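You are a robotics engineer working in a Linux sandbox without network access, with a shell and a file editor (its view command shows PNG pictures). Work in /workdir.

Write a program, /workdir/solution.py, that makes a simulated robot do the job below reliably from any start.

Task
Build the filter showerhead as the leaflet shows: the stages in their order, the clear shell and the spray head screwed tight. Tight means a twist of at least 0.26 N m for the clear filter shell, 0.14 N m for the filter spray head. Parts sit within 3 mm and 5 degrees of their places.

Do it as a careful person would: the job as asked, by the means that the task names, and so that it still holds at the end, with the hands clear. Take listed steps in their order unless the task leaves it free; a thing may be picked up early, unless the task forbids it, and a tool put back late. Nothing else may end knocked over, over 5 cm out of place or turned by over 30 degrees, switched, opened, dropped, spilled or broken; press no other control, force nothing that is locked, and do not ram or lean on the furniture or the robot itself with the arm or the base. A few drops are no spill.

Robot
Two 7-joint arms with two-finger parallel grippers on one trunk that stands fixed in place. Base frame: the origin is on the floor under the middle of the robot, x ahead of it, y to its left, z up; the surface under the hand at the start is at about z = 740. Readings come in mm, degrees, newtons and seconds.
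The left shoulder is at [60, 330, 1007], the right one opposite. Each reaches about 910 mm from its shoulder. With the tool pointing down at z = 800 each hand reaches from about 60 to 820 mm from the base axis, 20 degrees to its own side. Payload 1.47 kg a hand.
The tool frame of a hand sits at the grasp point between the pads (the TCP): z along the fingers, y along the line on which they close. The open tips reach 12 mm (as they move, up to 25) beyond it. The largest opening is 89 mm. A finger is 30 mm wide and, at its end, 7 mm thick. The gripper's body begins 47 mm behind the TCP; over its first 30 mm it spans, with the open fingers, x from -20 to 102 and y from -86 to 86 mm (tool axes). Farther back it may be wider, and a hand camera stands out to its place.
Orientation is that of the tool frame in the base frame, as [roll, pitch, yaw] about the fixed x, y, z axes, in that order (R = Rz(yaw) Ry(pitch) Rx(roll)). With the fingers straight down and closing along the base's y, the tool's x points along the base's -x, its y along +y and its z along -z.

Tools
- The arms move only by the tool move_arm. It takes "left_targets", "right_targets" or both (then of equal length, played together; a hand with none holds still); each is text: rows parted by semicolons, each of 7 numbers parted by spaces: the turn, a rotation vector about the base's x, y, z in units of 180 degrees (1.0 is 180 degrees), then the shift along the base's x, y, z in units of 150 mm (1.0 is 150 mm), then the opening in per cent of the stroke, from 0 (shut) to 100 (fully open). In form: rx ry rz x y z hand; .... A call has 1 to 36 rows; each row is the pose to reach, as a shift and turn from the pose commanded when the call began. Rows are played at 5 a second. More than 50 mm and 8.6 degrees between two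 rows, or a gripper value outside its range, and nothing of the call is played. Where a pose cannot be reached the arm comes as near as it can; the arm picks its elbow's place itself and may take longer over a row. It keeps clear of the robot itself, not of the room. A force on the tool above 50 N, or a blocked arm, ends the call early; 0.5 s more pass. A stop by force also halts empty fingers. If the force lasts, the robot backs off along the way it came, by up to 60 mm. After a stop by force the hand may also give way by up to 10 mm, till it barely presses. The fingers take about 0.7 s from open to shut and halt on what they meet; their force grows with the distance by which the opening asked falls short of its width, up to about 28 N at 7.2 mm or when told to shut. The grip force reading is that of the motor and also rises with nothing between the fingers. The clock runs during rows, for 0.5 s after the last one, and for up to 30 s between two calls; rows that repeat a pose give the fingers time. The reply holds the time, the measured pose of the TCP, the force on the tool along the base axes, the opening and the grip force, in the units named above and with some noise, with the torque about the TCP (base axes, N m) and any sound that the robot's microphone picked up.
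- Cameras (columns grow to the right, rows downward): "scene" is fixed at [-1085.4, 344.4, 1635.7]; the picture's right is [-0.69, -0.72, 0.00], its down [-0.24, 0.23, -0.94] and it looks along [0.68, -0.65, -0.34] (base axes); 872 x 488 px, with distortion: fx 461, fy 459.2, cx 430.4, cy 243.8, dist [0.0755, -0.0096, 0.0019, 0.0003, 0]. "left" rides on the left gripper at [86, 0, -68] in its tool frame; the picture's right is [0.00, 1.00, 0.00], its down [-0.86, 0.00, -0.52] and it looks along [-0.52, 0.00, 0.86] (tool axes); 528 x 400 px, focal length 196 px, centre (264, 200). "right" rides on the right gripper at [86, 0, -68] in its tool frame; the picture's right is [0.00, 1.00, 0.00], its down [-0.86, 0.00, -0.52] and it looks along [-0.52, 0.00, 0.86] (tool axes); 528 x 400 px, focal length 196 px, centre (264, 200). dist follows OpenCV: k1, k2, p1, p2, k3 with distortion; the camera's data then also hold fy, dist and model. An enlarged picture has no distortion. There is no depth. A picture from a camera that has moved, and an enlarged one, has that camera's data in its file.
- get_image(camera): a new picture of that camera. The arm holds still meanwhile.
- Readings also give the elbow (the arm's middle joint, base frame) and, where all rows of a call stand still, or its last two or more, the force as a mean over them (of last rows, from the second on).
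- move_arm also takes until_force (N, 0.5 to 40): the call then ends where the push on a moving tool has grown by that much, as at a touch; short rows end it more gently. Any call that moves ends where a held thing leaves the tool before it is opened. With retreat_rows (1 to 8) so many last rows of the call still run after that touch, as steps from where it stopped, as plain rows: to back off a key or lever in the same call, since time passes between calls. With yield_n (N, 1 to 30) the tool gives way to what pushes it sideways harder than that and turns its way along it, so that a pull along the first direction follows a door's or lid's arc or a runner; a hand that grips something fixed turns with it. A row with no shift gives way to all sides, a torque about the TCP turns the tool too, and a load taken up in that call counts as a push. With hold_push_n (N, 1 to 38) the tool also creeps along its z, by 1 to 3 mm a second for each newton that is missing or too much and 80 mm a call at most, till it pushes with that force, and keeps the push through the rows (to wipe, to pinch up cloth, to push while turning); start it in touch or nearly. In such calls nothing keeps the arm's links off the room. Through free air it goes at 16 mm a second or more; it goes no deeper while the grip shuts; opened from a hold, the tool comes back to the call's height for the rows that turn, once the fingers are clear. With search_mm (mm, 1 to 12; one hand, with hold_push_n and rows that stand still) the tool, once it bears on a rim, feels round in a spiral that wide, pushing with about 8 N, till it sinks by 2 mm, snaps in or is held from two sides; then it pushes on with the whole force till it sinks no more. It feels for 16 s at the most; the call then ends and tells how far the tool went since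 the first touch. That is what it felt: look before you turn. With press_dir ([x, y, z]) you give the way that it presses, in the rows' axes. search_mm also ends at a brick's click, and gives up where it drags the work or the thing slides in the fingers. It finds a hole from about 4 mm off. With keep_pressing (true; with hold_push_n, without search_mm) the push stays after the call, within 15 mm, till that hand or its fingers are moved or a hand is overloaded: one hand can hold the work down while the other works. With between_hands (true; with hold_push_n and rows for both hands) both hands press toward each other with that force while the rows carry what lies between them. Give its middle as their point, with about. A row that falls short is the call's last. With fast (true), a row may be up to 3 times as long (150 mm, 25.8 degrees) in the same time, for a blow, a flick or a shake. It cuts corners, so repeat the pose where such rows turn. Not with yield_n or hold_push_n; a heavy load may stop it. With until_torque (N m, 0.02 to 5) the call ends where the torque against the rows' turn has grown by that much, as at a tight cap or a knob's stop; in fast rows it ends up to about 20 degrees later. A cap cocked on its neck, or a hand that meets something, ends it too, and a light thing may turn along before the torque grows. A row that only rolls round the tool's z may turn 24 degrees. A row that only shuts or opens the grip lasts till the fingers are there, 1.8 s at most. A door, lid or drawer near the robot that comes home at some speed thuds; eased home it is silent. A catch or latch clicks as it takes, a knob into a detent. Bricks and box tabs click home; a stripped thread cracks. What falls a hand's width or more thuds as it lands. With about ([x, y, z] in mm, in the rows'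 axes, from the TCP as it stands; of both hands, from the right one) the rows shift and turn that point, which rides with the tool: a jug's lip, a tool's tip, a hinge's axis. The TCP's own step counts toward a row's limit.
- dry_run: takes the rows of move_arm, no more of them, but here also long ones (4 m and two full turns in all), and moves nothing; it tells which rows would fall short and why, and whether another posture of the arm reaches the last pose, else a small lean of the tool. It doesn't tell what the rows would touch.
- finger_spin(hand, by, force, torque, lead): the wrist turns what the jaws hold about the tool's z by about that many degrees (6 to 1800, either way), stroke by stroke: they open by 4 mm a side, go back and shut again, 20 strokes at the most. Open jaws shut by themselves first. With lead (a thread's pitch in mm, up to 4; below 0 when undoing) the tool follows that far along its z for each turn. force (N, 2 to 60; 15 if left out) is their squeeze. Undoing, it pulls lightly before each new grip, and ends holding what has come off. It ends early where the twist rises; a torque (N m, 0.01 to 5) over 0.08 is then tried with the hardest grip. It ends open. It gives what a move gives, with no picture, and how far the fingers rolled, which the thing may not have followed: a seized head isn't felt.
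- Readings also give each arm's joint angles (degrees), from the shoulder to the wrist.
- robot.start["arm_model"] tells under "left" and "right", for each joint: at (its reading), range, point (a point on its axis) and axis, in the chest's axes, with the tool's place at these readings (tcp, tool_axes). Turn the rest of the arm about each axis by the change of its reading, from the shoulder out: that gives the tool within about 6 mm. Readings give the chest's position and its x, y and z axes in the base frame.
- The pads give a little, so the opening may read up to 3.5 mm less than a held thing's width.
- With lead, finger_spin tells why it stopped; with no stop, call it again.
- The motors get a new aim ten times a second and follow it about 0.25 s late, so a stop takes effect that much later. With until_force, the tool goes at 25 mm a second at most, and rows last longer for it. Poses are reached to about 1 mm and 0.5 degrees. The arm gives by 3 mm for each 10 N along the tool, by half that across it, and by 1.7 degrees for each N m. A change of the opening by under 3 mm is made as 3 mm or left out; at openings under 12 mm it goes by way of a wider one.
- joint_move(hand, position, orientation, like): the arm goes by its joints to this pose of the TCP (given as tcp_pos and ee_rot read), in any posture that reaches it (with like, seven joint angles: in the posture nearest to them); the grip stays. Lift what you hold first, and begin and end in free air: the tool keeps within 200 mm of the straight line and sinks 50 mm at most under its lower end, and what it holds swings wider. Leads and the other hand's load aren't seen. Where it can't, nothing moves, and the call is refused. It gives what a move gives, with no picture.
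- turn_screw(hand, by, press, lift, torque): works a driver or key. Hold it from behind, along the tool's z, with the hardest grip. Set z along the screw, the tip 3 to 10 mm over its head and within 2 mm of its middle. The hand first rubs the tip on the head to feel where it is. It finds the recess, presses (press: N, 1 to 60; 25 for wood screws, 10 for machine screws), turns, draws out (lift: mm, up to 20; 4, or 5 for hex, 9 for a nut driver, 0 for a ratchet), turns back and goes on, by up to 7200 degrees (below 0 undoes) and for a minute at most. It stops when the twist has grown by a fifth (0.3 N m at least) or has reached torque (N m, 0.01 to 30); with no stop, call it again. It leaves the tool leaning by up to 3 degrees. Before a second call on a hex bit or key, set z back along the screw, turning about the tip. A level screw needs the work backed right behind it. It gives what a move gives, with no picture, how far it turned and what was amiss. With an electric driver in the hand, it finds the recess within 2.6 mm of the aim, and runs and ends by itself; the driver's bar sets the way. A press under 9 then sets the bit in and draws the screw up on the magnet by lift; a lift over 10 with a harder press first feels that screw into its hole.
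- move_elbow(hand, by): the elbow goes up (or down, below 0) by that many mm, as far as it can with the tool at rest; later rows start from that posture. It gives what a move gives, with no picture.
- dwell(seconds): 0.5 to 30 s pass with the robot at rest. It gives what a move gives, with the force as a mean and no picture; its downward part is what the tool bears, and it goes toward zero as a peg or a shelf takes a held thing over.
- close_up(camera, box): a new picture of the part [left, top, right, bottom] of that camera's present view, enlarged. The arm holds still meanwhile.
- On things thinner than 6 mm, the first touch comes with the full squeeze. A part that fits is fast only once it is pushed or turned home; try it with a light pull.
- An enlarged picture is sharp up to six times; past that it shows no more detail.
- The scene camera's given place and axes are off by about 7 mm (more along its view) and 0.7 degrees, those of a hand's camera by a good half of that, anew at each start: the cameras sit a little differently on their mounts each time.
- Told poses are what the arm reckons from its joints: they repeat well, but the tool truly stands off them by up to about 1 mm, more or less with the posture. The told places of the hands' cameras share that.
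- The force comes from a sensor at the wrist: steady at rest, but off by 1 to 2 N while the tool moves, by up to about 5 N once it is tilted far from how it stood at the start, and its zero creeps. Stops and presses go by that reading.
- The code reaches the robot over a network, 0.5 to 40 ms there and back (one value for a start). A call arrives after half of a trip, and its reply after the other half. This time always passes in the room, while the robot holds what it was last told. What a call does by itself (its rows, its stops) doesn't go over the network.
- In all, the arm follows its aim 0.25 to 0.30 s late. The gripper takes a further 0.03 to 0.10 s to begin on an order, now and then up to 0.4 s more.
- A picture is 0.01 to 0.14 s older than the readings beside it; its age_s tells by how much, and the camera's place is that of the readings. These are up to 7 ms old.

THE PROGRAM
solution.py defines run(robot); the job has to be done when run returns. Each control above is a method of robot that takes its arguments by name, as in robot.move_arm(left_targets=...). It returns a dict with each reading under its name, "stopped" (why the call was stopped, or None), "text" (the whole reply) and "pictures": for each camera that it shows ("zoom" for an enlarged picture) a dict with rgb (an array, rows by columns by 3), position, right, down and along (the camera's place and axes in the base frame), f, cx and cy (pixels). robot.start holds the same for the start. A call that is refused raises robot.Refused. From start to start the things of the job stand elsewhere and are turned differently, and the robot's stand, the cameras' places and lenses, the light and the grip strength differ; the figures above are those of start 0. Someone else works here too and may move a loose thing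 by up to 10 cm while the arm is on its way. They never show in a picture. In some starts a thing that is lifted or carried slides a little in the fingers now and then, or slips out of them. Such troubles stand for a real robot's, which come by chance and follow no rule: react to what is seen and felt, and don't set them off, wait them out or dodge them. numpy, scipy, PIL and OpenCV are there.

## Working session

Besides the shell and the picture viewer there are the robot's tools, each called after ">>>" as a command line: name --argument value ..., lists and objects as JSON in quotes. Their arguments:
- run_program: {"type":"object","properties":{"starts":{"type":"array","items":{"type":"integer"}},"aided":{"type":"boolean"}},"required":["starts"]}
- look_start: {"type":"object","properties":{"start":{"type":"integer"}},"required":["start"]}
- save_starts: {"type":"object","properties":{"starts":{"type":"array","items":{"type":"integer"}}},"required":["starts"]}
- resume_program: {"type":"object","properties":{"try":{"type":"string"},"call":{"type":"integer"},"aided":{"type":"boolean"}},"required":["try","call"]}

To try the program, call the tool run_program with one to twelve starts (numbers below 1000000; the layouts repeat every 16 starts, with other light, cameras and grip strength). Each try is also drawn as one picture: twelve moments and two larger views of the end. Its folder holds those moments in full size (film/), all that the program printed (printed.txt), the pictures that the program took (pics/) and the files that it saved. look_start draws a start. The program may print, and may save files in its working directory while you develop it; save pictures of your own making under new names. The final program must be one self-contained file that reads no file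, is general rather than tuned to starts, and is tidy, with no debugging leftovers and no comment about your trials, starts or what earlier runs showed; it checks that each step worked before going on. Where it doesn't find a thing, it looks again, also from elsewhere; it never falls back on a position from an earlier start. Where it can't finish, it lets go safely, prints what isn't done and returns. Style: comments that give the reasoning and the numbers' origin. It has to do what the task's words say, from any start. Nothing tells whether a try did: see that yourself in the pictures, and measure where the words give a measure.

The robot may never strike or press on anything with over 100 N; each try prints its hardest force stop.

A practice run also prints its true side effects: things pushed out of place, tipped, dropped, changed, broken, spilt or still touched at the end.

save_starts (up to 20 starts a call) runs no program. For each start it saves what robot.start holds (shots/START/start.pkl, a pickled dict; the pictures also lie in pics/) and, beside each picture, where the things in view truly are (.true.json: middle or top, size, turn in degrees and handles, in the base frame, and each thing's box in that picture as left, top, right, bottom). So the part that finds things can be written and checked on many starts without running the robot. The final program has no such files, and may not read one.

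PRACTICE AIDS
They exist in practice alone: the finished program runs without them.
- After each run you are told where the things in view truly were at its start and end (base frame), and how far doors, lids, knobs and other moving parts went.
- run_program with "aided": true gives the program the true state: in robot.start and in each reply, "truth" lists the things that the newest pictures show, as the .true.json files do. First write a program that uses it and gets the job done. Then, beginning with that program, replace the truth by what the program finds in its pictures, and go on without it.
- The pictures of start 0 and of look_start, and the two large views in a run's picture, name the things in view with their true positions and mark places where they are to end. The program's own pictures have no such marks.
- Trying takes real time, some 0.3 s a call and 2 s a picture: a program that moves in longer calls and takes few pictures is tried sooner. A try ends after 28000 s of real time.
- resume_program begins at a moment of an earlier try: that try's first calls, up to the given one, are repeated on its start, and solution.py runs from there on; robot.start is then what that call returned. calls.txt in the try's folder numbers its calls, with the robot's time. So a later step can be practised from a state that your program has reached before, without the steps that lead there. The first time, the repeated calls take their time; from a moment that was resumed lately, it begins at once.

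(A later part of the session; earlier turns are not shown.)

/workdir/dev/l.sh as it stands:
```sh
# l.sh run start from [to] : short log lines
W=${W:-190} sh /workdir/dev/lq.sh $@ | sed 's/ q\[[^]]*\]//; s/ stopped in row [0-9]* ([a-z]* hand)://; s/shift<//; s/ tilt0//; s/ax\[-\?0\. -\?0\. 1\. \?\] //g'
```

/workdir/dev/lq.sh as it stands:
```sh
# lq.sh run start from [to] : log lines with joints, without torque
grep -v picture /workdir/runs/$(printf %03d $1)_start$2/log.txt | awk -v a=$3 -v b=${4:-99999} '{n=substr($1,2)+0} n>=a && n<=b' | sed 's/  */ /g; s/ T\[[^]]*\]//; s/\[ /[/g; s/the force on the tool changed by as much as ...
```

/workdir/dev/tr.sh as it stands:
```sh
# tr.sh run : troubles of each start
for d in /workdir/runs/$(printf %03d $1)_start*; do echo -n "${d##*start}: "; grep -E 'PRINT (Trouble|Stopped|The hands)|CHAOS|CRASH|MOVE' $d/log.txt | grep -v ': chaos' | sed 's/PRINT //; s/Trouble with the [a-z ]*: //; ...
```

>>> run_program --starts '[64,65,66,67,68,69,71,72,73,75,77,79]' --aided true

```text
start 64: the program ran to its end; ended at 932 s after 491 calls; force stops 0; side effects: none; picture: runs/054_start64/film.png
truly, at the start (base frame, mm): shower filter base middle [438.0, -185.0, 809.0], turned -15.0 degrees; filter housing seal middle [448.0, 34.0, 757.0], turned -89.0 degrees; steel filter screen middle [447.0, 124.0, 758.0], turned -89.0 degrees; cotton filter stage middle [646.0, -382.0, 747.0], turned 108.0 degrees; copper filter stage middle [664.0, 128.0, 755.0], turned 54.0 degrees; carbon filter stage middle [522.0, -179.0, 755.0], turned -167.0 degrees; mineral filter stage middle [576.0, 146.0, 755.0], turned -135.0 degrees; steel filter screen middle [453.0, -306.0, 758.0], turned -89.0 degrees; flow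 restrictor middle [386.0, -39.0, 757.0], turned -21.0 degrees; clear filter shell middle [607.0, -228.0, 776.0], turned -129.0 degrees; filter spray head middle [654.0, -2.0, 780.0], turned -99.0 degrees; brown work board middle [535.0, -89.0, 752.0], turned -89.0 degrees
truly, at the end (base frame, mm): shower filter base middle [560.0, -89.0, 809.0], turned -32.0 degrees; filter housing seal middle [561.0, -89.0, 780.0], turned -109.0 degrees; steel filter screen middle [560.0, -89.0, 854.0], turned -93.0 degrees; cotton filter stage middle [560.0, -89.0, 803.0], turned 109.0 degrees; copper filter stage middle [560.0, -89.0, 817.0], turned 50.0 degrees; carbon filter stage middle [561.0, -89.0, 831.0], turned 154.0 degrees; mineral filter stage middle [560.0, -89.0, 845.0], turned -139.0 degrees; flow restrictor middle [560.0, -89.0, 895.0], turned -24.0 degrees; clear filter shell middle [560.0, -89.0, 837.0], turned 65.0 degrees; filter spray head middle [560.0, -89.0, 916.0], turned -101.0 degrees
#383 The shell is tightened with 0.56 N m.
#488 The spray head is tightened with 0.32 N m.
#490 The showerhead is built.
491 calls 123 pictures 2374 s, cpu 187

start 65: the program ran to its end; ended at 950 s after 511 calls; force stops 0; side effects: none; picture: runs/054_start65/film.png
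truly, at the start (base frame, mm): shower filter base middle [290.0, -61.0, 809.0], turned -109.0 degrees; filter housing seal middle [359.0, 134.0, 757.0], turned -90.0 degrees; steel filter screen middle [359.0, 225.0, 758.0], turned -90.0 degrees; cotton filter stage middle [530.0, -254.0, 755.0], turned -17.0 degrees; copper filter stage middle [560.0, 23.0, 755.0], turned 51.0 degrees; carbon filter stage middle [434.0, -77.0, 755.0], turned 95.0 degrees; mineral filter stage middle [415.0, 302.0, 747.0], turned -29.0 degrees; steel filter screen middle [359.0, -205.0, 758.0], turned -90.0 degrees; flow restrictor middle [298.0, 3.0, 757.0], turned -118.0 degrees; clear filter shell middle [523.0, -97.0, 776.0], turned -48.0 degrees; filter spray head middle [518.0, 167.0, 780.0], turned 16.0 degrees; brown work board middle [444.0, 10.0, 752.0], turned -90.0 degrees; shower filter leaflet middle [754.0, 7.0, 873.0], turned -97.0 degrees
truly, at the end (base frame, mm): shower filter base middle [469.0, 10.0, 809.0], turned -93.0 degrees; filter housing seal middle [470.0, 10.0, 780.0], turned -104.0 degrees; steel filter screen middle [469.0, 10.0, 794.0], turned -94.0 degrees; cotton filter stage middle [470.0, 10.0, 803.0], turned -27.0 degrees; copper filter stage middle [470.0, 10.0, 817.0], turned 77.0 degrees; carbon filter stage middle [469.0, 10.0, 831.0], turned 136.0 degrees; mineral filter stage middle [469.0, 10.0, 845.0], turned -29.0 degrees; steel filter screen middle [469.0, 10.0, 854.0], turned -93.0 degrees; flow restrictor middle [469.0, 10.0, 895.0], turned -119.0 degrees; clear filter shell middle [469.0, 10.0, 837.0], turned 63.0 degrees; filter spray head middle [469.0, 10.0, 916.0], turned 14.0 degrees
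truly, parts that move: heated towel rail switch slides from 0 (shut) to 13 (open) mm: 0 at the start, 0 to 0 on the way, 0 at the end
#401 The shell is tightened with 0.50 N m.
#507 The spray head is tightened with 0.32 N m.
#509 The showerhead is built.
511 calls 133 pictures 2388 s, cpu 196

start 66: the program ran to its end; ended at 1054 s after 536 calls; force stops 0; side effects: none; picture: runs/054_start66/film.png
truly, at the start (base frame, mm): shower filter base middle [480.0, -146.0, 809.0], turned -80.0 degrees; filter housing seal middle [443.0, -18.0, 757.0], turned -92.0 degrees; steel filter screen middle [446.0, 73.0, 758.0], turned -92.0 degrees; cotton filter stage middle [674.0, -412.0, 754.0], turned -47.0 degrees; copper filter stage middle [605.0, 23.0, 755.0], turned -136.0 degrees; carbon filter stage middle [538.0, -240.0, 755.0], turned 88.0 degrees; mineral filter stage middle [514.0, 152.0, 747.0], turned 65.0 degrees; steel filter screen middle [434.0, -357.0, 758.0], turned -92.0 degrees; flow restrictor middle [476.0, -214.0, 757.0], turned -156.0 degrees; clear filter shell middle [648.0, -291.0, 775.0], turned 177.0 degrees; filter spray head middle [639.0, -203.0, 780.0], turned 4.0 degrees; brown work board middle [525.0, -145.0, 752.0], turned -92.0 degrees
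truly, at the end (base frame, mm): shower filter base middle [550.0, -145.0, 809.0], turned -95.0 degrees; filter housing seal middle [550.0, -145.0, 780.0], turned -108.0 degrees; steel filter screen middle [550.0, -145.0, 794.0], turned -97.0 degrees; cotton filter stage middle [551.0, -145.0, 803.0], turned 77.0 degrees; copper filter stage middle [550.0, -145.0, 817.0], turned -141.0 degrees; carbon filter stage middle [551.0, -145.0, 831.0], turned 38.0 degrees; mineral filter stage middle [550.0, -145.0, 845.0], turned 63.0 degrees; steel filter screen middle [550.0, -145.0, 854.0], turned -97.0 degrees; clear filter shell middle [550.0, -145.0, 837.0], turned 83.0 degrees; filter spray head middle [550.0, -145.0, 916.0], turned 123.0 degrees
#420 The shell is tightened with 0.68 N m.
#533 The spray head is tightened with 0.28 N m.
#535 The showerhead is built.
536 calls 125 pictures 2640 s, cpu 204

start 67: the program ran to its end; ended at 992 s after 518 calls; force stops 0; side effects: none; picture: runs/054_start67/film.png
truly, at the start (base frame, mm): shower filter base middle [364.0, -72.0, 809.0], turned 13.0 degrees; filter housing seal middle [405.0, 140.0, 757.0], turned -91.0 degrees; steel filter screen middle [406.0, 230.0, 758.0], turned -90.0 degrees; cotton filter stage middle [623.0, -263.0, 752.0], turned -19.0 degrees; copper filter stage middle [633.0, -40.0, 755.0], turned 92.0 degrees; carbon filter stage middle [491.0, -67.0, 755.0], turned 36.0 degrees; mineral filter stage middle [516.0, 103.0, 755.0], turned -43.0 degrees; steel filter screen middle [402.0, -200.0, 758.0], turned -90.0 degrees; flow restrictor middle [337.0, 40.0, 757.0], turned -106.0 degrees; clear filter shell middle [624.0, -130.0, 776.0], turned 90.0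 degrees; filter spray head middle [656.0, 297.0, 772.0], turned 175.0 degrees; brown work board middle [489.0, 14.0, 752.0], turned -90.0 degrees
truly, at the end (base frame, mm): shower filter base middle [514.0, 14.0, 809.0], turned 27.0 degrees; filter housing seal middle [515.0, 14.0, 780.0], turned -110.0 degrees; steel filter screen middle [514.0, 14.0, 794.0], turned -94.0 degrees; cotton filter stage middle [514.0, 15.0, 803.0], turned -26.0 degrees; copper filter stage middle [514.0, 15.0, 817.0], turned 89.0 degrees; carbon filter stage middle [514.0, 14.0, 831.0], turned 47.0 degrees; mineral filter stage middle [514.0, 14.0, 845.0], turned -2.0 degrees; steel filter screen middle [514.0, 14.0, 854.0], turned -94.0 degrees; flow restrictor middle [514.0, 14.0, 895.0], turned -107.0 degrees; clear filter shell middle [514.0, 14.0, 837.0], turned -117.0 degrees; filter spray head middle [514.0, 14.0, 916.0], turned 174.0 degrees
#412 The shell is tightened with 0.65 N m.
#514 The spray head is tightened with 0.35 N m.
#516 The showerhead is built.
518 calls 124 pictures 2470 s, cpu 195

start 68: the program ran to its end; ended at 1325 s after 725 calls; force stops 0; side effects: none; picture: runs/054_start68/film.png
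truly, at the start (base frame, mm): shower filter base middle [446.0, -40.0, 809.0], turned 58.0 degrees; filter housing seal middle [498.0, 59.0, 757.0], turned -89.0 degrees; steel filter screen middle [496.0, 149.0, 758.0], turned -89.0 degrees; cotton filter stage middle [695.0, -384.0, 747.0], turned 97.0 degrees; copper filter stage middle [728.0, -4.0, 755.0], turned -76.0 degrees; carbon filter stage middle [528.0, -51.0, 755.0], turned -95.0 degrees; mineral filter stage middle [571.0, 68.0, 755.0], turned -169.0 degrees; steel filter screen middle [504.0, -281.0, 758.0], turned -89.0 degrees; flow restrictor middle [431.0, -201.0, 757.0], turned -105.0 degrees; clear filter shell middle [654.0, -200.0, 776.0], turned -179.0 degrees; filter spray head middle [672.0, -84.0, 780.0], turned 10.0 degrees; brown work board middle [585.0, -64.0, 752.0], turned -89.0 degrees
truly, at the end (base frame, mm): shower filter base middle [610.0, -64.0, 809.0], turned -32.0 degrees; filter housing seal middle [610.0, -63.0, 780.0], turned -92.0 degrees; steel filter screen middle [610.0, -63.0, 794.0], turned -30.0 degrees; cotton filter stage middle [610.0, -63.0, 803.0], turned 156.0 degrees; copper filter stage middle [610.0, -63.0, 817.0], turned -18.0 degrees; carbon filter stage middle [610.0, -63.0, 831.0], turned -93.0 degrees; mineral filter stage middle [610.0, -63.0, 845.0], turned -169.0 degrees; steel filter screen middle [610.0, -63.0, 854.0], turned -89.0 degrees; flow restrictor middle [476.0, -180.0, 755.0], turned -105.0 degrees; clear filter shell middle [610.0, -64.0, 837.0], turned 168.0 degrees; filter spray head middle [673.0, -85.0, 780.0], turned 10.0 degrees
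#329 shell: row 6 (right hand): the held thing left the tool; the commanded pose is now the mea
#355 shell: row 6 (right hand): the held thing left the tool; the commanded pose is now the mea
#382 shell: row 4 (right hand): the held thing left the tool; the commanded pose is now the mea
#476 The shell is tightened with 0.55 N m.
#495 restrictor: row 5 (right hand): the held thing left the tool; the commanded pose is now th
#525 restrictor: it isn't in sight.
#553 restrictor: it isn't in sight.
#579 restrictor: the restrictor isn't where it was.
#607 restrictor: it isn't in sight.
#635 restrictor: it isn't in sight.
#663 restrictor: it isn't in sight.
#694 restrictor: the restrictor isn't where it was.
#722 restrictor: it isn't in sight.
#722 Stopped: the restrictor can't be put in its place. Not in place: restrictor, spray head.
725 calls 267 pictures 2679 s, cpu 321

start 69: the program ran to its end; ended at 1013 s after 517 calls; force stops 0; side effects: none; picture: runs/054_start69/film.png
truly, at the start (base frame, mm): shower filter base middle [323.0, -137.0, 809.0], turned 119.0 degrees; filter housing seal middle [359.0, 34.0, 757.0], turned -90.0 degrees; steel filter screen middle [359.0, 125.0, 758.0], turned -90.0 degrees; cotton filter stage middle [438.0, -396.0, 747.0], turned -150.0 degrees; copper filter stage middle [529.0, 199.0, 747.0], turned 80.0 degrees; carbon filter stage middle [426.0, -170.0, 755.0], turned 9.0 degrees; mineral filter stage middle [430.0, 155.0, 755.0], turned 25.0 degrees; steel filter screen middle [359.0, -305.0, 758.0], turned -90.0 degrees; flow restrictor middle [377.0, -28.0, 757.0], turned -120.0 degrees; clear filter shell middle [554.0, -167.0, 776.0], turned 110.0 degrees; filter spray head middle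 [529.0, 108.0, 780.0], turned -128.0 degrees; brown work board middle [444.0, -90.0, 752.0], turned -90.0 degrees; shower filter leaflet middle [732.0, -96.0, 873.0], turned -92.0 degrees
truly, at the end (base frame, mm): shower filter base middle [469.0, -90.0, 809.0], turned 87.0 degrees; filter housing seal middle [469.0, -90.0, 780.0], turned 9.0 degrees; steel filter screen middle [469.0, -90.0, 854.0], turned -93.0 degrees; cotton filter stage middle [469.0, -90.0, 803.0], turned -153.0 degrees; copper filter stage middle [469.0, -90.0, 817.0], turned -100.0 degrees; carbon filter stage middle [469.0, -90.0, 831.0], turned 82.0 degrees; mineral filter stage middle [469.0, -90.0, 845.0], turned -38.0 degrees; steel filter screen middle [469.0, -90.0, 794.0], turned -93.0 degrees; flow restrictor middle [469.0, -90.0, 895.0], turned -108.0 degrees; clear filter shell middle [469.0, -90.0, 837.0], turned -90.0 degrees; filter spray head middle [469.0, -90.0, 916.0], turned -130.0 degrees
truly, parts that move: heated towel rail switch slides from 0 (shut) to 13 (open) mm: 0 at the start, 0 to 0 on the way, 0 at the end
#407 The shell is tightened with 0.61 N m.
#514 The spray head is tightened with 0.31 N m.
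#516 The showerhead is built.
517 calls 123 pictures 2494 s, cpu 202

start 71: the program ran to its end; ended at 1748 s after 799 calls; force stops 0; side effects: none; picture: runs/054_start71/film.png
truly, at the start (base frame, mm): shower filter base middle [410.0, -99.0, 809.0], turned 176.0 degrees; filter housing seal middle [459.0, 84.0, 757.0], turned -90.0 degrees; steel filter screen middle [459.0, 175.0, 758.0], turned -90.0 degrees; cotton filter stage middle [584.0, -214.0, 755.0], turned 146.0 degrees; copper filter stage middle [644.0, 143.0, 755.0], turned 143.0 degrees; carbon filter stage middle [376.0, -21.0, 753.0], turned -38.0 degrees; mineral filter stage middle [565.0, 113.0, 755.0], turned -95.0 degrees; steel filter screen middle [459.0, -255.0, 758.0], turned -90.0 degrees; flow restrictor middle [376.0, -269.0, 749.0], turned 75.0 degrees; clear filter shell middle [667.0, -61.0, 776.0], turned -7.0 degrees; filter spray head middle [602.0, 286.0, 772.0], turned 7.0 degrees; brown work board middle [544.0, -40.0, 752.0], turned -90.0 degrees
truly, at the end (base frame, mm): shower filter base middle [569.0, -41.0, 809.0], turned 147.0 degrees; filter housing seal middle [570.0, -41.0, 780.0], turned -95.0 degrees; steel filter screen middle [570.0, -40.0, 794.0], turned -93.0 degrees; cotton filter stage middle [570.0, -40.0, 803.0], turned 144.0 degrees; copper filter stage middle [569.0, -40.0, 817.0], turned 143.0 degrees; carbon filter stage middle [569.0, -40.0, 831.0], turned -59.0 degrees; mineral filter stage middle [569.0, -40.0, 845.0], turned -98.0 degrees; steel filter screen middle [569.0, -40.0, 854.0], turned -83.0 degrees; clear filter shell middle [569.0, -41.0, 837.0], turned 106.0 degrees; filter spray head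 middle [570.0, -41.0, 916.0], turned 6.0 degrees
truly, parts that move: heated towel rail switch slides from 0 (shut) to 13 (open) mm: 0 at the start, 0 to 0 on the way, 0 at the end
#226 seal: it isn't in sight.
#445 seal: it isn't in sight.
#543 carbon stage: row 9 (right hand): the held thing left the tool; the commanded pose is now 
#692 The shell is tightened with 0.47 N m.
#793 The spray head is tightened with 0.26 N m.
#796 The showerhead is built.
799 calls 172 pictures 3735 s, cpu 509

start 72: the program ran to its end; ended at 1179 s after 584 calls; force stops 0; side effects: none; picture: runs/054_start72/film.png
truly, at the start (base frame, mm): shower filter base middle [419.0, -40.0, 809.0], turned -90.0 degrees; filter housing seal middle [309.0, 84.0, 757.0], turned -90.0 degrees; steel filter screen middle [309.0, 175.0, 758.0], turned -90.0 degrees; cotton filter stage middle [309.0, -337.0, 747.0], turned -146.0 degrees; copper filter stage middle [536.0, 290.0, 747.0], turned -147.0 degrees; carbon filter stage middle [390.0, -198.0, 755.0], turned 32.0 degrees; mineral filter stage middle [412.0, 252.0, 747.0], turned -63.0 degrees; steel filter screen middle [309.0, -255.0, 758.0], turned -90.0 degrees; flow restrictor middle [364.0, -36.0, 757.0], turned 120.0 degrees; clear filter shell middle [505.0, -50.0, 776.0], turned -70.0 degrees; filter spray head middle [486.0, 56.0, 780.0], turned -35.0 degrees; shower filter leaflet middle [719.0, -95.0, 873.0], turned -98.0 degrees; brown work board middle [394.0, -40.0, 752.0], turned -90.0 degrees
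truly, at the end (base frame, mm): shower filter base middle [420.0, -40.0, 809.0], turned -89.0 degrees; filter housing seal middle [420.0, -40.0, 780.0], turned -17.0 degrees; steel filter screen middle [420.0, -40.0, 794.0], turned -120.0 degrees; cotton filter stage middle [419.0, -40.0, 803.0], turned -178.0 degrees; copper filter stage middle [420.0, -40.0, 817.0], turned -147.0 degrees; carbon filter stage middle [420.0, -40.0, 831.0], turned 32.0 degrees; mineral filter stage middle [419.0, -40.0, 845.0], turned -68.0 degrees; steel filter screen middle [420.0, -40.0, 854.0], turned -90.0 degrees; flow restrictor middle [364.0, -36.0, 757.0], turned 120.0 degrees; clear filter shell middle [510.0, -49.0, 776.0], turned 11.0 degrees; filter spray head middle [487.0, 56.0, 780.0], turned -35.0 degrees
#417 shell: the work isn't where it was.
#429 shell: the work isn't where it was.
#457 shell: the work isn't where it was.
#469 shell: the work isn't where it was.
#496 shell: the work isn't where it was.
#508 shell: the work isn't where it was.
#536 shell: the work isn't where it was.
#548 shell: the work isn't where it was.
#575 shell: the work isn't where it was.
#575 Stopped: the shell can't be put in its place. Not in place: shell, restrictor, spray head.
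584 calls 147 pictures 2491 s, cpu 250

start 73: the program ran to its end; ended at 951 s after 494 calls; force stops 0; side effects: none; picture: runs/054_start73/film.png
truly, at the start (base frame, mm): shower filter base middle [392.0, 34.0, 809.0], turned 56.0 degrees; filter housing seal middle [436.0, 175.0, 757.0], turned -88.0 degrees; steel filter screen middle [433.0, 266.0, 758.0], turned -88.0 degrees; cotton filter stage middle [533.0, -188.0, 755.0], turned -29.0 degrees; copper filter stage middle [704.0, 344.0, 747.0], turned 119.0 degrees; carbon filter stage middle [479.0, -19.0, 755.0], turned -76.0 degrees; mineral filter stage middle [554.0, 353.0, 747.0], turned -99.0 degrees; steel filter screen middle [448.0, -164.0, 758.0], turned -88.0 degrees; flow restrictor middle [481.0, -68.0, 757.0], turned 71.0 degrees; clear filter shell middle [646.0, 4.0, 776.0], turned 120.0 degrees; filter spray head middle [654.0, 175.0, 780.0], turned -21.0 degrees; brown work board middle [526.0, 53.0, 752.0], turned -88.0 degrees; shower filter leaflet middle [844.0, -38.0, 873.0], turned -96.0 degrees
truly, at the end (base frame, mm): shower filter base middle [551.0, 54.0, 809.0], turned 29.0 degrees; filter housing seal middle [551.0, 54.0, 780.0], turned -90.0 degrees; steel filter screen middle [551.0, 54.0, 854.0], turned -93.0 degrees; cotton filter stage middle [551.0, 54.0, 803.0], turned -2.0 degrees; copper filter stage middle [551.0, 54.0, 817.0], turned 113.0 degrees; carbon filter stage middle [551.0, 54.0, 831.0], turned -97.0 degrees; mineral filter stage middle [551.0, 54.0, 845.0], turned -106.0 degrees; steel filter screen middle [551.0, 54.0, 794.0], turned -91.0 degrees; flow restrictor middle [551.0, 54.0, 895.0], turned 68.0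 degrees; clear filter shell middle [551.0, 54.0, 837.0], turned -97.0 degrees; filter spray head middle [551.0, 54.0, 916.0], turned -23.0 degrees
#386 The shell is tightened with 0.79 N m.
#490 The spray head is tightened with 0.35 N m.
#492 The showerhead is built.
494 calls 124 pictures 2398 s, cpu 207

start 75: the program ran to its end; ended at 911 s after 497 calls; force stops 0; side effects: none; picture: runs/054_start75/film.png
truly, at the start (base frame, mm): shower filter base middle [294.0, -84.0, 809.0], turned -26.0 degrees; filter housing seal middle [359.0, 84.0, 757.0], turned -90.0 degrees; steel filter screen middle [359.0, 175.0, 758.0], turned -90.0 degrees; cotton filter stage middle [512.0, -214.0, 755.0], turned 38.0 degrees; copper filter stage middle [503.0, 284.0, 747.0], turned -125.0 degrees; carbon filter stage middle [287.0, 75.0, 755.0], turned 104.0 degrees; mineral filter stage middle [475.0, 104.0, 755.0], turned 76.0 degrees; steel filter screen middle [359.0, -255.0, 758.0], turned -90.0 degrees; flow restrictor middle [325.0, -24.0, 757.0], turned -178.0 degrees; clear filter shell middle [546.0, -24.0, 776.0], turned 90.0 degrees; filter spray head middle [573.0, 65.0, 780.0], turned -178.0 degrees; brown work board middle [444.0, -40.0, 752.0], turned -90.0 degrees; shower filter leaflet middle [751.0, 8.0, 873.0], turned -91.0 degrees
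truly, at the end (base frame, mm): shower filter base middle [470.0, -40.0, 809.0], turned -32.0 degrees; filter housing seal middle [458.0, -43.0, 786.0], turned -15.0 degrees; steel filter screen middle [359.0, 175.0, 758.0], turned -90.0 degrees; cotton filter stage middle [512.0, -214.0, 755.0], turned 38.0 degrees; copper filter stage middle [503.0, 284.0, 747.0], turned -125.0 degrees; carbon filter stage middle [287.0, 75.0, 755.0], turned 104.0 degrees; mineral filter stage middle [475.0, 104.0, 755.0], turned 76.0 degrees; steel filter screen middle [359.0, -255.0, 758.0], turned -90.0 degrees; flow restrictor middle [325.0, -24.0, 757.0], turned -178.0 degrees; clear filter shell middle [364.0, -160.0, 776.0], turned 154.0 degrees; filter spray head middle [573.0, 65.0, 780.0], turned -178.0 degrees
truly, parts that move: heated towel rail switch slides from 0 (shut) to 13 (open) mm: 0 at the start, 0 to 0 on the way, 0 at the end
#269 seal: it isn't in sight.
#304 seal: it isn't in sight.
#328 seal: it isn't in sight.
#352 seal: it isn't in sight.
#376 seal: it isn't in sight.
#411 seal: it isn't in sight.
#434 seal: it isn't in sight.
#458 seal: it isn't in sight.
#494 seal: it isn't in sight.
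#494 Stopped: the seal can't be put in its place. Not in place: seal, lower screen, cotton stag
497 calls 225 pictures 1964 s, cpu 301

start 77: the program ran to its end; ended at 1024 s after 531 calls; force stops 0; side effects: none; picture: runs/054_start77/film.png
truly, at the start (base frame, mm): shower filter base middle [305.0, 77.0, 809.0], turned -93.0 degrees; filter housing seal middle [309.0, 184.0, 757.0], turned -90.0 degrees; steel filter screen middle [309.0, 275.0, 758.0], turned -90.0 degrees; cotton filter stage middle [508.0, -177.0, 755.0], turned -176.0 degrees; copper filter stage middle [526.0, 310.0, 755.0], turned -126.0 degrees; carbon filter stage middle [231.0, 6.0, 754.0], turned -16.0 degrees; mineral filter stage middle [389.0, 290.0, 755.0], turned 119.0 degrees; steel filter screen middle [309.0, -155.0, 758.0], turned -90.0 degrees; flow restrictor middle [227.0, -86.0, 749.0], turned -176.0 degrees; clear filter shell middle [448.0, -43.0, 776.0], turned 165.0 degrees; filter spray head middle [465.0, 153.0, 780.0], turned -178.0 degrees; brown work board middle [394.0, 60.0, 752.0], turned -90.0 degrees; shower filter leaflet middle [682.0, -2.0, 873.0], turned -92.0 degrees
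truly, at the end (base frame, mm): shower filter base middle [419.0, 60.0, 809.0], turned -93.0 degrees; filter housing seal middle [420.0, 60.0, 780.0], turned -106.0 degrees; steel filter screen middle [419.0, 60.0, 854.0], turned -94.0 degrees; cotton filter stage middle [420.0, 60.0, 803.0], turned 135.0 degrees; copper filter stage middle [420.0, 60.0, 817.0], turned -131.0 degrees; carbon filter stage middle [419.0, 60.0, 831.0], turned -79.0 degrees; mineral filter stage middle [419.0, 60.0, 845.0], turned 129.0 degrees; steel filter screen middle [420.0, 60.0, 794.0], turned -94.0 degrees; flow restrictor middle [419.0, 60.0, 895.0], turned -173.0 degrees; clear filter shell middle [419.0, 60.0, 837.0], turned -110.0 degrees; filter spray head middle [419.0, 60.0, 916.0], turned 164.0 degrees
truly, parts that move: heated towel rail switch slides from 0 (shut) to 13 (open) mm: 0 at the start, 0 to 0 on the way, 0 at the end
#420 The shell is tightened with 0.52 N m.
#528 The spray head is tightened with 0.34 N m.
#530 The showerhead is built.
531 calls 124 pictures 2664 s, cpu 208

start 79: the program ran to its end; ended at 1040 s after 534 calls; force stops 0; side effects: none; picture: runs/054_start79/film.png
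truly, at the start (base frame, mm): shower filter base middle [312.0, 15.0, 809.0], turned 27.0 degrees; filter housing seal middle [309.0, 134.0, 757.0], turned -90.0 degrees; steel filter screen middle [309.0, 225.0, 758.0], turned -90.0 degrees; cotton filter stage middle [339.0, -287.0, 747.0], turned -55.0 degrees; copper filter stage middle [485.0, 306.0, 747.0], turned -75.0 degrees; carbon filter stage middle [433.0, -125.0, 755.0], turned 142.0 degrees; mineral filter stage middle [392.0, 303.0, 747.0], turned -31.0 degrees; steel filter screen middle [309.0, -205.0, 758.0], turned -90.0 degrees; clear filter shell middle [496.0, 42.0, 776.0], turned 146.0 degrees; filter spray head middle [482.0, 191.0, 780.0], turned -115.0 degrees; shower filter leaflet middle [695.0, 12.0, 873.0], turned -84.0 degrees; brown work board middle [394.0, 10.0, 752.0], turned -90.0 degrees
truly, at the end (base frame, mm): shower filter base middle [419.0, 10.0, 809.0], turned 27.0 degrees; filter housing seal middle [420.0, 10.0, 780.0], turned -107.0 degrees; steel filter screen middle [419.0, 10.0, 854.0], turned -99.0 degrees; cotton filter stage middle [420.0, 10.0, 803.0], turned -58.0 degrees; copper filter stage middle [419.0, 10.0, 817.0], turned 116.0 degrees; carbon filter stage middle [419.0, 10.0, 831.0], turned 165.0 degrees; mineral filter stage middle [419.0, 10.0, 845.0], turned -35.0 degrees; clear filter shell middle [419.0, 10.0, 837.0], turned -75.0 degrees; filter spray head middle [419.0, 10.0, 916.0], turned -116.0 degrees
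#429 The shell is tightened with 0.57 N m.
#530 The spray head is tightened with 0.30 N m.
#532 The showerhead is built.
534 calls 130 pictures 2618 s, cpu 219
```

```bash
cd /workdir/dev; sh tr.sh 54; sh l.sh 54 72 395 430 | grep -v still
```

```text
64: 
65: 
66: #68 MOVE shell 
67: 
68: #329 the arm was stopped on its way: stopp #355 the arm was stopped on its way: stopp #382 the arm was stopped on its way: stopp #495 the arm was stopped on its way: stopp #525 it isn't in sight. #553 it isn't in sight. #579 the restrictor isn't where it was. #607 it isn't in sight. #635 it isn't in sight. #663 it isn't in sight. #694 the restrictor isn't where it was. #722 it isn't in sight. #722 Stopped: the restrictor can't be put  
69: #66 MOVE shell 
71: #66 MOVE shell #226 it isn't in sight. #445 it isn't in sight. #543 the arm was stopped on its way: stopp 
72: #417 the work isn't where it was. #429 the work isn't where it was. #457 the work isn't where it was. #469 the work isn't where it was. #496 the work isn't where it was. #508 the work isn't where it was. #536 the work isn't where it was. #548 the work isn't where it was. #575 the work isn't where it was. #575 Stopped: the shell can't be put in it 
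73: #66 MOVE shell 
75: #76 MOVE shell #269 it isn't in sight. #304 it isn't in sight. #328 it isn't in sight. #352 it isn't in sight. #376 it isn't in sight. #411 it isn't in sight. #434 it isn't in sight. #458 it isn't in sight. #494 it isn't in sight. #494 Stopped: the seal can't be put in its 
77: #67 MOVE shell 
79: #66 MOVE shell 
#395 grip<release<insert r t792 p[418.9 -40.3 877.4] w90 F[0. -0.2 0.6] op52.8 g0.1
#396 release<insert r t793 p[418.4 -40.2 887.7] w90 F[0. -0.1 0.2] op52.8 g0.0
#397 follow<travel<vantage<seen_on_stack r t795 p[418. 32.4 979.1] w90 tilt15 F[-0.2 -0.1 0.3] op52.8 g0.0
#398 STACK upper screen [0.48 1.01 0.23] [419. -39.1 853. ] q0.81 ERR[-1. 0.9 1. ] true tilt 0 yaw -90.0 colour 0.8
#398 PRINT The upper screen is in its place.
#399 follow<travel<survey<fetch r t799 p[392.8 -335.8 1089. ] w90 tilt28 F[0. 0. 0.1] op52.8 g0.0
#400 follow<travel<survey<fetch l t802 p[394.1 253.8 1089.1] w90 tilt28 F[-1. -0.3 0.5] op52.8 g0.0
#402 frame [392.49 -40.12 748.72] -0.0 72 0.97
#403 follow<travel<park<use l t807 p[329.4 431.2 1068.8] w60 F[-0.2 -0.1 0.2] op52.8 g0.0
#403 PLAN shell right 109 hold [74.8 0. 13.2] ax[-0.98 0. -0.17] q0.00 winding 70 gap 72
#404 follow<travel<pick<fetch r t810 p[510. -71. 846.2] w70 tilt11 F[0.2 -0.5 0.5] op71.6 g0.0
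#405 INSPECT shell [483.8 0.1 778.6] ax[0.34 -0.94 -0.03] q0.82 -> [487.1 2.3 778.4] ax[0.34 -0.94 -0.03] q0.87 ERR[-0.8 -0.8 0.5] true tilt 92 yaw -6.0
#406 follow<settle<pick<fetch r t812 p[513.4 -69.4 835.9] w70 tilt12 F[0.2 -0.3 0.1] op71.6 g0.0
#407 lower<pick<fetch r t815 p[513.4 -69.2 775.3] w70 tilt12 F[0.2 -0.4 0.3] op71.6 g0.1
#408 THERE [-0.06 0.18 -0.31] [487.1 2.4 778. ] ax[0.34 -0.94 -0.03] q0.90 ERR[-0.9 -0.6 0.4] true tilt 92 yaw -6.0
#409 grip<pick<fetch r t817 p[513.4 -69.2 775.6] w70 tilt12 F[0.4 -0.1 0.4] op53.6 g23.3
#410 pick<fetch r t818 p[513.4 -68.9 795.8] w70 tilt12 F[0.2 -0.3 -0.6] op53.6 g23.7
#410 PLACING shell 75 winding 75 fall 0.0
#411 follow<travel<vantage<locate_stack r t822 p[453. -175.9 992.9] w75 tilt25 F[0.3 -0.2 -0.4] op53.6 g24.2
#412 LOCATE [0.91 -0.08 -0.09] [418.4 -40.1 748.6] q0.43 ERR[-1.6 -0.2 0.6] true tilt 0 yaw -89.0
#413 follow<travel<vantage<locate_stack r t827 p[318.3 -140.4 991.8] w135 tilt25 F[0.1 -0.3 -0.4] op53.6 g23.8
#414 LOCATE [0.73 0.32 0.09] [418.2 -39.8 748.8] q0.46 ERR[-1.8 0.2 0.8] true tilt 0 yaw -89.0
#415 follow<travel<vantage<locate_stack r t834 p[541.4 -79.4 992.2] w21 tilt23 F[0.3 -0.3 -1. ] op53.6 g23.9
#416 follow<travel<vantage<locate_stack r t835 p[554. -77.4 992.6] w15 tilt25 F[-0.2 -0.2 -0.5] op53.6 g23.7
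#417 LOCATE [0.55 -0.12 -0.57] [417.8 -40.4 748.2] ax[0.01 0. 1. ] q0.49 ERR[-2. -0.2 0.1] true tilt 0 yaw -89.0
#417 PRINT Trouble with the shell: the work isn't where it was.
#418 follow<travel<survey r t840 p[391.5 -334.9 1088.3] w90 tilt28 F[0.1 -0.2 -0.3] op53.6 g23.4
#419 follow<travel<survey l t842 p[393.4 254.5 1089. ] w90 tilt28 F[-0.6 -0.4 0.3] op52.8 g0.1
#421 frame [392.49 -40.12 748.72] -0.0 72 0.92
#422 follow<travel<park<use l t845 p[330.4 429.6 1068.8] w60 F[-0.3 -0.3 0.1] op52.8 g0.0
#422 PLACING shell 75 winding 75 fall 0.0
#423 follow<travel<vantage<locate_stack r t848 p[453.4 -176.3 992.3] w75 tilt25 F[0. -0.4 -0.5] op53.6 g23.2
#424 LOCATE [0.93 -0.27 -0.32] [418.3 -40.2 748.4] q0.44 ERR[-1.6 -0.4 0.4] true tilt 0 yaw -89.0
#425 follow<travel<vantage<locate_stack r t853 p[318.1 -140. 993.2] w135 tilt25 F[0.1 -0.2 -0.6] op53.6 g24.0
#426 LOCATE [0.78 0.05 0.04] [418.3 -40.1 748.8] q0.47 ERR[-1.7 -0.1 0.8] true tilt 0 yaw -89.0
#427 follow<travel<vantage<locate_stack r t860 p[541.3 -79.3 991.8] w21 tilt22 F[0. -0.3 -0.6] op53.6 g23.2
#428 follow<travel<vantage<locate_stack r t861 p[554.2 -77.3 992.5] w15 tilt25 F[-0.1 -0.3 -0.6] op53.6 g23.3
#429 LOCATE [0.89 0.09 -0.49] [418.1 -40.1 748.2] ax[0.01 0. 1. ] q0.45 ERR[-1.6 -0. 0.2] true tilt 0 yaw -89.0
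#429 PRINT Trouble with the shell: the work isn't where it was.
#430 follow<travel<let_go r t865 p[512.9 -70.1 800.3] w70 tilt12 F[0. -0.4 -0.6] op53.6 g23.9
```

```bash
cd /workdir/dev && sh l.sh 54 75 110 270 | grep -E 'PLAN|MOVE|INSPECT|THERE|LOCATE|HOLD|LOWERED|STACK|PUSHED|PRESS|PLACING|PRINT|CRASH' | cut -c1-200
```

```text
#111 THERE [-0.18 -0.04 0.02] [294. -83.7 747.5] q0.86 ERR[-0.2 0.5 -0.5] true tilt 0 yaw -26.0
#113 PLACING base 11 winding 95 fall 0.0
#115 LOCATE socket [469.89 -39.06 762.96] [468.89 -39.09 763.63]
#117 HOLD base [468.4 -37.9 783.5] q0.86 -> [468.4 -37.9 784.1] ax[0.01 0.01 1. ] q0.80 ERR[-0.2 1.4 0.1] true tilt 1 yaw -31.0 | [468.4 -37.9 784.1] ax[0.01 0.01 1. ] q0.80 [4
#122 LOWERED base short 0.9 ERR[0.1 1.8 -0.1] true tilt 0 yaw -31.0
#126 STACK base [0.29 -0.95 0.77] [469.2 -40. 747.7] q0.71 ERR[0. 0.2 -0.3] true tilt 0 yaw -31.0 colour 0.91
#126 PRINT The base is in its place.
#131 PLAN seal right 128 hold [-16. 26.8 24.3] ax[0.74 0. -0.67] q0.00 winding 165 gap 22
#133 INSPECT seal [359.2 85.1 753.8] q0.88 -> [359.7 85.5 754.4] q0.89 ERR[0.7 1.5 -0.5] true tilt 0 yaw -90.0
#136 THERE [-0.67 0.1 -0.3 ] [359. 85.6 754.1] q0.83 ERR[-0. 1.6 -0.8] true tilt 0 yaw -90.0
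#138 PLACING seal 64 winding 90 fall 14.7
#143 LOCATE [0.38 0.45 0.14] [470.6 -38.4 747.1] ax[-0.01 -0. 1. ] q0.71 ERR[1.3 1.4 -0.9] true tilt 0 yaw -31.0
#145 HOLD seal [470.9 -38.6 888.5] q0.83 -> [471.5 -38.5 888.6] ax[0.01 0. 1. ] q0.86 ERR[-0.5 1.5 -0.3] true tilt 1 yaw -13.0 | [471.5 -38.5 888.6] ax[0.01 0. 1. ] q0.86 [471.5
#153 LOWERED seal short 0.4 ERR[-0.1 1.7 0.3] true tilt 1 yaw -12.0
#158 STACK seal [0. 0. 14.] [470.3 -38.6 791. ] ax[0.04 0. 1. ] q0.98 ERR[-0.7 1.4 1.1] true tilt 3 yaw -12.0 colour 0.84
#158 PRESS right -48 [15, 195]
#165 PUSHED 0 aim 7.0 left 14.4 [-0.1 0.4 -14.4] 45.9
#173 PUSHED 1 aim 4.0 left 5.2 [1.1 -0.5 -5.2] 41.7
#185 PUSHED 0 aim -0.8 left 1.7 [1.2 0.6 -2.1] 45.9
#194 PUSHED 1 aim -14 left -1.7 [2.4 -0.4 -1.7] 42.9
#206 PUSHED 0 aim -14 left 0.4 [1.8 1.4 -0.4] 44.4
#210 STACK seal [0. 0. 3.5] [470.3 -38.6 780.5] ax[-0. -0.24 0.97] q0.98 ERR[1.3 1.9 -5.5] true tilt 16 yaw -14.0 colour 0.9
#213 STACK seal [0. 0. 7.5] [470.3 -38.6 784.5] ax[-0.22 -0.24 0.94] q0.96 ERR[0.8 1.9 -1.6] true tilt 16 yaw -14.0 colour 0.86
#213 PRESS right -51 [105, 285]
#221 PUSHED 0 aim -14 left -1.8 [4.1 -1.2 0.2] 44.4
#232 PUSHED 1 aim -14 left -2.5 [-0.1 -0.1 2.5] 52.5
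#236 STACK seal [0. 0. 5.] [470.3 -38.6 782. ] ax[0.24 -0.27 0.93] q0.42 ERR[12.8 3.9 -2.1] true tilt 43 yaw -15.0 colour 0.3
#239 STACK seal [0. 0. 12.5] [470.3 -38.6 789.5] ax[-0.26 -0.1 0.96] q0.21 ERR[11.7 4.2 5.5] true tilt 43 yaw -15.0 colour 0.11
#241 STACK seal [0. 0. 12.] [470.3 -38.6 789. ] ax[0.17 0.1 0.98] q0.24 ERR[12.6 4.6 5. ] true tilt 43 yaw -15.0 colour 0.26
#269 PRINT Trouble with the seal: it isn't in sight.
```

```bash
cd /workdir/dev && cat t27.py; sh l.sh 54 71 100 470 | grep -E 'LOCATE|LOWERED|STACK seal|PUSHED|PRESS|PRINT|CRASH' | sed 's/\[5[0-9.]* -[0-9.]* 7[0-9. ]*\] //' | cut -c1-150; sh l.sh 54 75 158 207 | grep -E 'lower|grip' | cut -c1-150
```

```text
from lib import *
ims=[]
for a in sys.argv[2:]:
    s,n=map(int,a.split(':')); v=[v for v in views(int(sys.argv[1]),s) if v.n<=n][-1]; i=v.info
    it=[(KN[i['part']].shape,Pose(*i['loose'][i['part']]))] if i['part'] in i['loose'] and i['why']!='survey' else []
    ims.append(draw(v,it,s=0.75,label=f"{s} #{v.n} {i['why']}"))
mont(ims,4)
#106 LOWERED base short -0.1 ERR[-0.1 0.2 -0. ] true tilt 0 yaw 149.0
#110 PRINT The base is in its place.
#126 LOCATE [-0.6 -0.39 0.08] ax[0.01 -0. 1. ] q0.67 ERR[-0.9 0.1 0.2] true tilt 0 yaw 149.0
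#131 LOWERED seal short -0.1 ERR[0.1 -0.2 -0.3] true tilt 4 yaw -92.0
#136 STACK seal [0. 0. 7.5] ax[0.02 0.12 0.99] q0.99 ERR[-0.9 0.3 -3.3] true tilt 4 yaw -92.0 colour 0.91
#136 PRESS left -23 [75, 255]
#142 PUSHED 0 aim -2.0 left 4.2 [0.5 -0.8 -4.9] 46.5
#154 PUSHED 1 aim -5.0 left 1.1 [0.4 0.5 -1.7] 42.3
#164 PUSHED 0 aim -14 left -0.3 [0.4 -1.6 -0.6] 42.9
#175 PUSHED 1 aim -14 left -0.4 [0.1 0.8 -0.4] 43.2
#179 STACK seal [0. 0. -1.] ax[0.05 -0.14 0.99] q0.94 ERR[-1.8 0.8 -0.8] true tilt 0 yaw -92.0 colour 0.84
#182 STACK seal [0. 0. 0.] ax[0.09 -0.05 0.99] q0.94 ERR[-1.8 1. 0.2] true tilt 0 yaw -92.0 colour 0.85
#182 PRESS left 20 [0, 180]
#190 PUSHED 0 aim -14 left -0.7 [-0.2 -0.3 -0.6] 42.9
#201 PUSHED 1 aim -14 left -0.1 [0.2 0.5 -0.8] 43.2
#205 STACK seal [0. 0. -4.5] ax[-0.14 -0.04 0.99] q0.97 ERR[-2.2 1. -4.3] true tilt 0 yaw -91.0 colour 0.83
#207 STACK seal [0. 0. -7.] ax[-0.12 -0.23 0.97] q0.98 ERR[-2.2 0.6 -6.9] true tilt 0 yaw -91.0 colour 0.85
#210 STACK seal [0. 0. -5.5] ax[-0.02 -0.23 0.97] q0.97 ERR[-2. 0.6 -5.3] true tilt 0 yaw -91.0 colour 0.4
#226 PRINT Trouble with the seal: it isn't in sight.
#228 STACK seal [0. 0. 0.] ax[0.1 0. 0.99] q0.96 ERR[-1.7 1. 0.2] true tilt 0 yaw -91.0 colour 0.85
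#231 STACK seal [0. 0. 0.] ax[0.1 -0.02 0.99] q0.95 ERR[-1.7 1. 0.2] true tilt 0 yaw -91.0 colour 0.86
#231 PRESS left 17 [0, 180]
#240 PUSHED 0 aim -14 left -0.6 [0.3 -0.9 -0.5] 43.2
#249 PUSHED 1 aim -14 left -0.1 [0.8 -0. -0.8] 42.9
#253 STACK seal [0. 0. -5.] ax[-0.14 -0.05 0.99] q0.97 ERR[-2.2 0.9 -4.8] true tilt 0 yaw -92.0 colour 0.87
#255 STACK seal [0. 0. -5.] ax[0.02 -0.24 0.97] q0.95 ERR[-1.9 0.5 -4.9] true tilt 0 yaw -92.0 colour 0.86
#258 STACK seal [0. 0. 0.] ax[0.1 -0.09 0.99] q0.93 ERR[-1.7 0.8 0.2] true tilt 0 yaw -92.0 colour 0.85
#258 PRESS left 17 [285, 105]
#267 PUSHED 0 aim -14 left -0.5 [-0.3 0. -0.7] 42.9
#280 PUSHED 1 aim -14 left -0.1 [0.7 -0.3 -0.4] 43.2
#284 STACK seal [0. 0. -2.] ax[0.05 0.05 1. ] q0.97 ERR[-1.8 1.1 -1.8] true tilt 0 yaw -92.0 colour 0.88
#287 STACK seal [0. 0. -5.] ax[0.02 0.16 0.99] q0.98 ERR[-1.9 1.3 -4.8] true tilt 0 yaw -92.0 colour 0.57
#289 STACK seal [0. 0. 0.5] ax[0.12 -0.09 0.99] q0.92 ERR[-1.7 0.8 0.7] true tilt 0 yaw -92.0 colour 0.82
#289 PRESS left 12 [0, 180]
#297 PUSHED 0 aim -14 left -0.5 [-0.5 -0.7 -0.6] 42.9
#307 PUSHED 1 aim -14 left -0.1 [0.8 -0. -0.5] 43.2
#311 STACK seal [0. 0. -4.] ax[-0.09 -0.02 1. ] q0.98 ERR[-2.1 1. -3.8] true tilt 0 yaw -92.0 colour 0.79
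#313 STACK seal [0. 0. -2.] ax[0.07 -0.14 0.99] q0.95 ERR[-1.8 0.7 -1.8] true tilt 0 yaw -92.0 colour 0.88
#313 PRESS left 21 [285, 105]
#323 PUSHED 0 aim -14 left -0.9 [-0.1 0.3 -0.4] 42.9
#337 PUSHED 1 aim -14 left -0.4 [0.4 -0.9 -0.6] 43.2
#341 STACK seal [0. 0. -3.] ax[0.1 0.1 0.99] q0.95 ERR[-1.7 1.2 -2.8] true tilt 0 yaw -93.0 colour 0.9
#344 STACK seal [0. 0. 0.5] ax[0.12 -0.02 0.99] q0.93 ERR[-1.7 1. 0.7] true tilt 0 yaw -93.0 colour 0.86
#344 PRESS left 12 [0, 180]
#352 PUSHED 0 aim -14 left -0.6 [0.3 -0.3 -0.5] 42.9
#362 PUSHED 1 aim -14 left -0.0 [0.5 0.3 -0.7] 43.2
#366 STACK seal [0. 0. -5.] ax[-0.16 -0.05 0.99] q0.97 ERR[-2.3 0.9 -4.8] true tilt 0 yaw -92.0 colour 0.87
#368 STACK seal [0. 0. -4.] ax[0. -0.17 0.98] q0.96 ERR[-1.9 0.6 -3.8] true tilt 0 yaw -92.0 colour 0.87
#371 STACK seal [0. 0. 0.] ax[0.1 -0.09 0.99] q0.93 ERR[-1.7 0.8 0.2] true tilt 0 yaw -92.0 colour 0.81
#371 PRESS left 17 [285, 105]
#380 PUSHED 0 aim -14 left -0.7 [0.1 0.3 -0.3] 42.9
#392 PUSHED 1 aim -14 left -0.0 [0.7 -1. -0.6] 43.2
#396 STACK seal [0. 0. -7.] ax[0.04 0.24 0.97] q0.95 ERR[-1.9 1.5 -6.9] true tilt 0 yaw -92.0 colour 0.92
#399 STACK seal [0. 0. 1.] ax[0.14 -0.04 0.99] q0.92 ERR[-1.7 0.9 1.2] true tilt 0 yaw -92.0 colour 0.84
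#399 PRESS left 7 [0, 180]
#408 PUSHED 0 aim -14 left -0.9 [-0.4 -0.4 -0.4] 42.9
#420 PUSHED 1 aim -14 left -0.2 [0.6 0.6 -0.7] 43.2
#424 STACK seal [0. 0. -5.5] ax[-0.16 -0.09 0.98] q0.96 ERR[-2.3 0.8 -5.3] true tilt 0 yaw -91.0 colour 0.9
#426 STACK seal [0. 0. -7.] ax[-0.08 -0.24 0.97] q0.97 ERR[-2.1 0.5 -6.9] true tilt 0 yaw -91.0 colour 0.89
#429 STACK seal [0. 0. -6.] ax[-0.02 -0.24 0.97] q0.97 ERR[-2. 0.5 -5.9] true tilt 0 yaw -91.0 colour 0.36
#445 PRINT Trouble with the seal: it isn't in sight.
#447 STACK seal [0. 0. -5.] ax[0.09 0.17 0.98] q0.97 ERR[-0.8 1.4 -4.8] true tilt 0 yaw -91.0 colour 0.9
#450 STACK seal [0. 0. 1.] ax[0.05 -0.04 1. ] q0.94 ERR[-0.8 1. 1.2] true tilt 0 yaw -91.0 colour 0.9
#450 PRINT The seal is in its place.
#468 LOCATE [0.61 -0.26 0.58] q0.70 ERR[0.7 0.7 0.7] true tilt 0 yaw 150.0
#163 lower<press r t325 p[443.3 -30.5 817.8] w15 tilt1 F[-5.3 -3. 13.6] op47.1 g3.6
#164 lower<press r t325 p[443. -31. 818.6] w15 F[0.3 -0.8 2.1] op45.9 g0.3
#165 lower<press r t326 p[443.4 -31. 818.7] w15 F[0.6 -0.3 1.3] op45.9 g0.2 the held thing left the tool; the commanded 
#166 grip<press r t328 p[443.4 -31. 818.7] w15 F[0.2 0.1 0. ] op54.0 g0.0
#171 lower<press r t338 p[498.1 -45.6 809.8] w195 F[0.6 0.3 2.5] op46.5 g0.3
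#172 grip<press r t340 p[498.5 -45.6 809.8] w195 F[1.4 0.2 3.2] op41.7 g2.0
#173 lower<press r t341 p[498.5 -45.6 809.5] w195 F[0.8 -0.2 5.1] op41.7 g1.7
#174 grip<press r t342 p[498.5 -45.7 809.6] w195 F[-0.2 -0.1 -0.1] op54.3 g0.0
#181 lower<press r t356 p[442.9 -30.5 812.9] w15 F[-3.6 -1.7 10.4] op48.0 g5.1
#182 lower<press r t357 p[442.9 -30.8 813.2] w15 F[-1.5 0.2 3.6] op47.7 g4.8
#183 lower<press r t358 p[442.1 -30.5 806.5] w15 F[0.1 0.1 0.8] op45.9 g1.1 the held thing left the tool; the commanded 
#184 lower<press r t359 p[442.2 -30.2 806. ] w15 F[-1.9 -0.6 5.2] op45.9 g0.9
#185 lower<press r t360 p[442.2 -30.4 806.4] w15 F[-0.5 -0.1 1.5] op45.9 g0.6
#186 grip<press r t362 p[442.1 -30.4 806.4] w15 F[-0.2 0.1 0.2] op54.0 g0.2
#191 lower<press r t373 p[497.2 -46. 808.5] w195 F[-0.2 0.5 0. ] op45.9 g0.1
#192 grip<press r t374 p[497.5 -45.9 809. ] w195 F[0.4 0.7 1.4] op43.2 g0.8
#193 lower<press r t376 p[500.4 -47.6 802.6] w195 tilt1 F[-5. -8.1 25.6] op46.8 g10.0
#194 lower<press r t378 p[499.7 -46.1 806. ] w195 F[0.3 1.2 1.7] op42.9 g0.1 the held thing left the tool; the commanded po
#195 grip<press r t379 p[499.3 -46.3 805.4] w195 F[-0.1 0.3 -0.5] op54.0 g0.0
#202 lower<press r t394 p[442.5 -30.6 805.3] w15 tilt1 F[-5.4 0.1 10.4] op47.1 g3.8
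#203 lower<press r t394 p[443. -30.7 806.1] w15 F[-1.9 1.4 3.2] op45.9 g0.8
#204 grip<press r t396 p[443. -31. 806.2] w15 tilt1 F[-2.7 1. 4.2] op45.6 g6.2
#205 lower<press r t398 p[441.7 -30.2 805.1] w15 tilt2 F[-2.8 -0.6 5.2] op44.4 g3.8 (force)
#206 lower<press r t399 p[441.8 -29.5 804.7] w16 tilt3 F[-1.5 -0.5 4.2] op44.4 g3.6 the held thing left the tool; the commande
#207 grip<press r t400 p[442.3 -29.2 803.4] w16 tilt3 F[-0.2 0.2 -0.1] op54.3 g0.0
```

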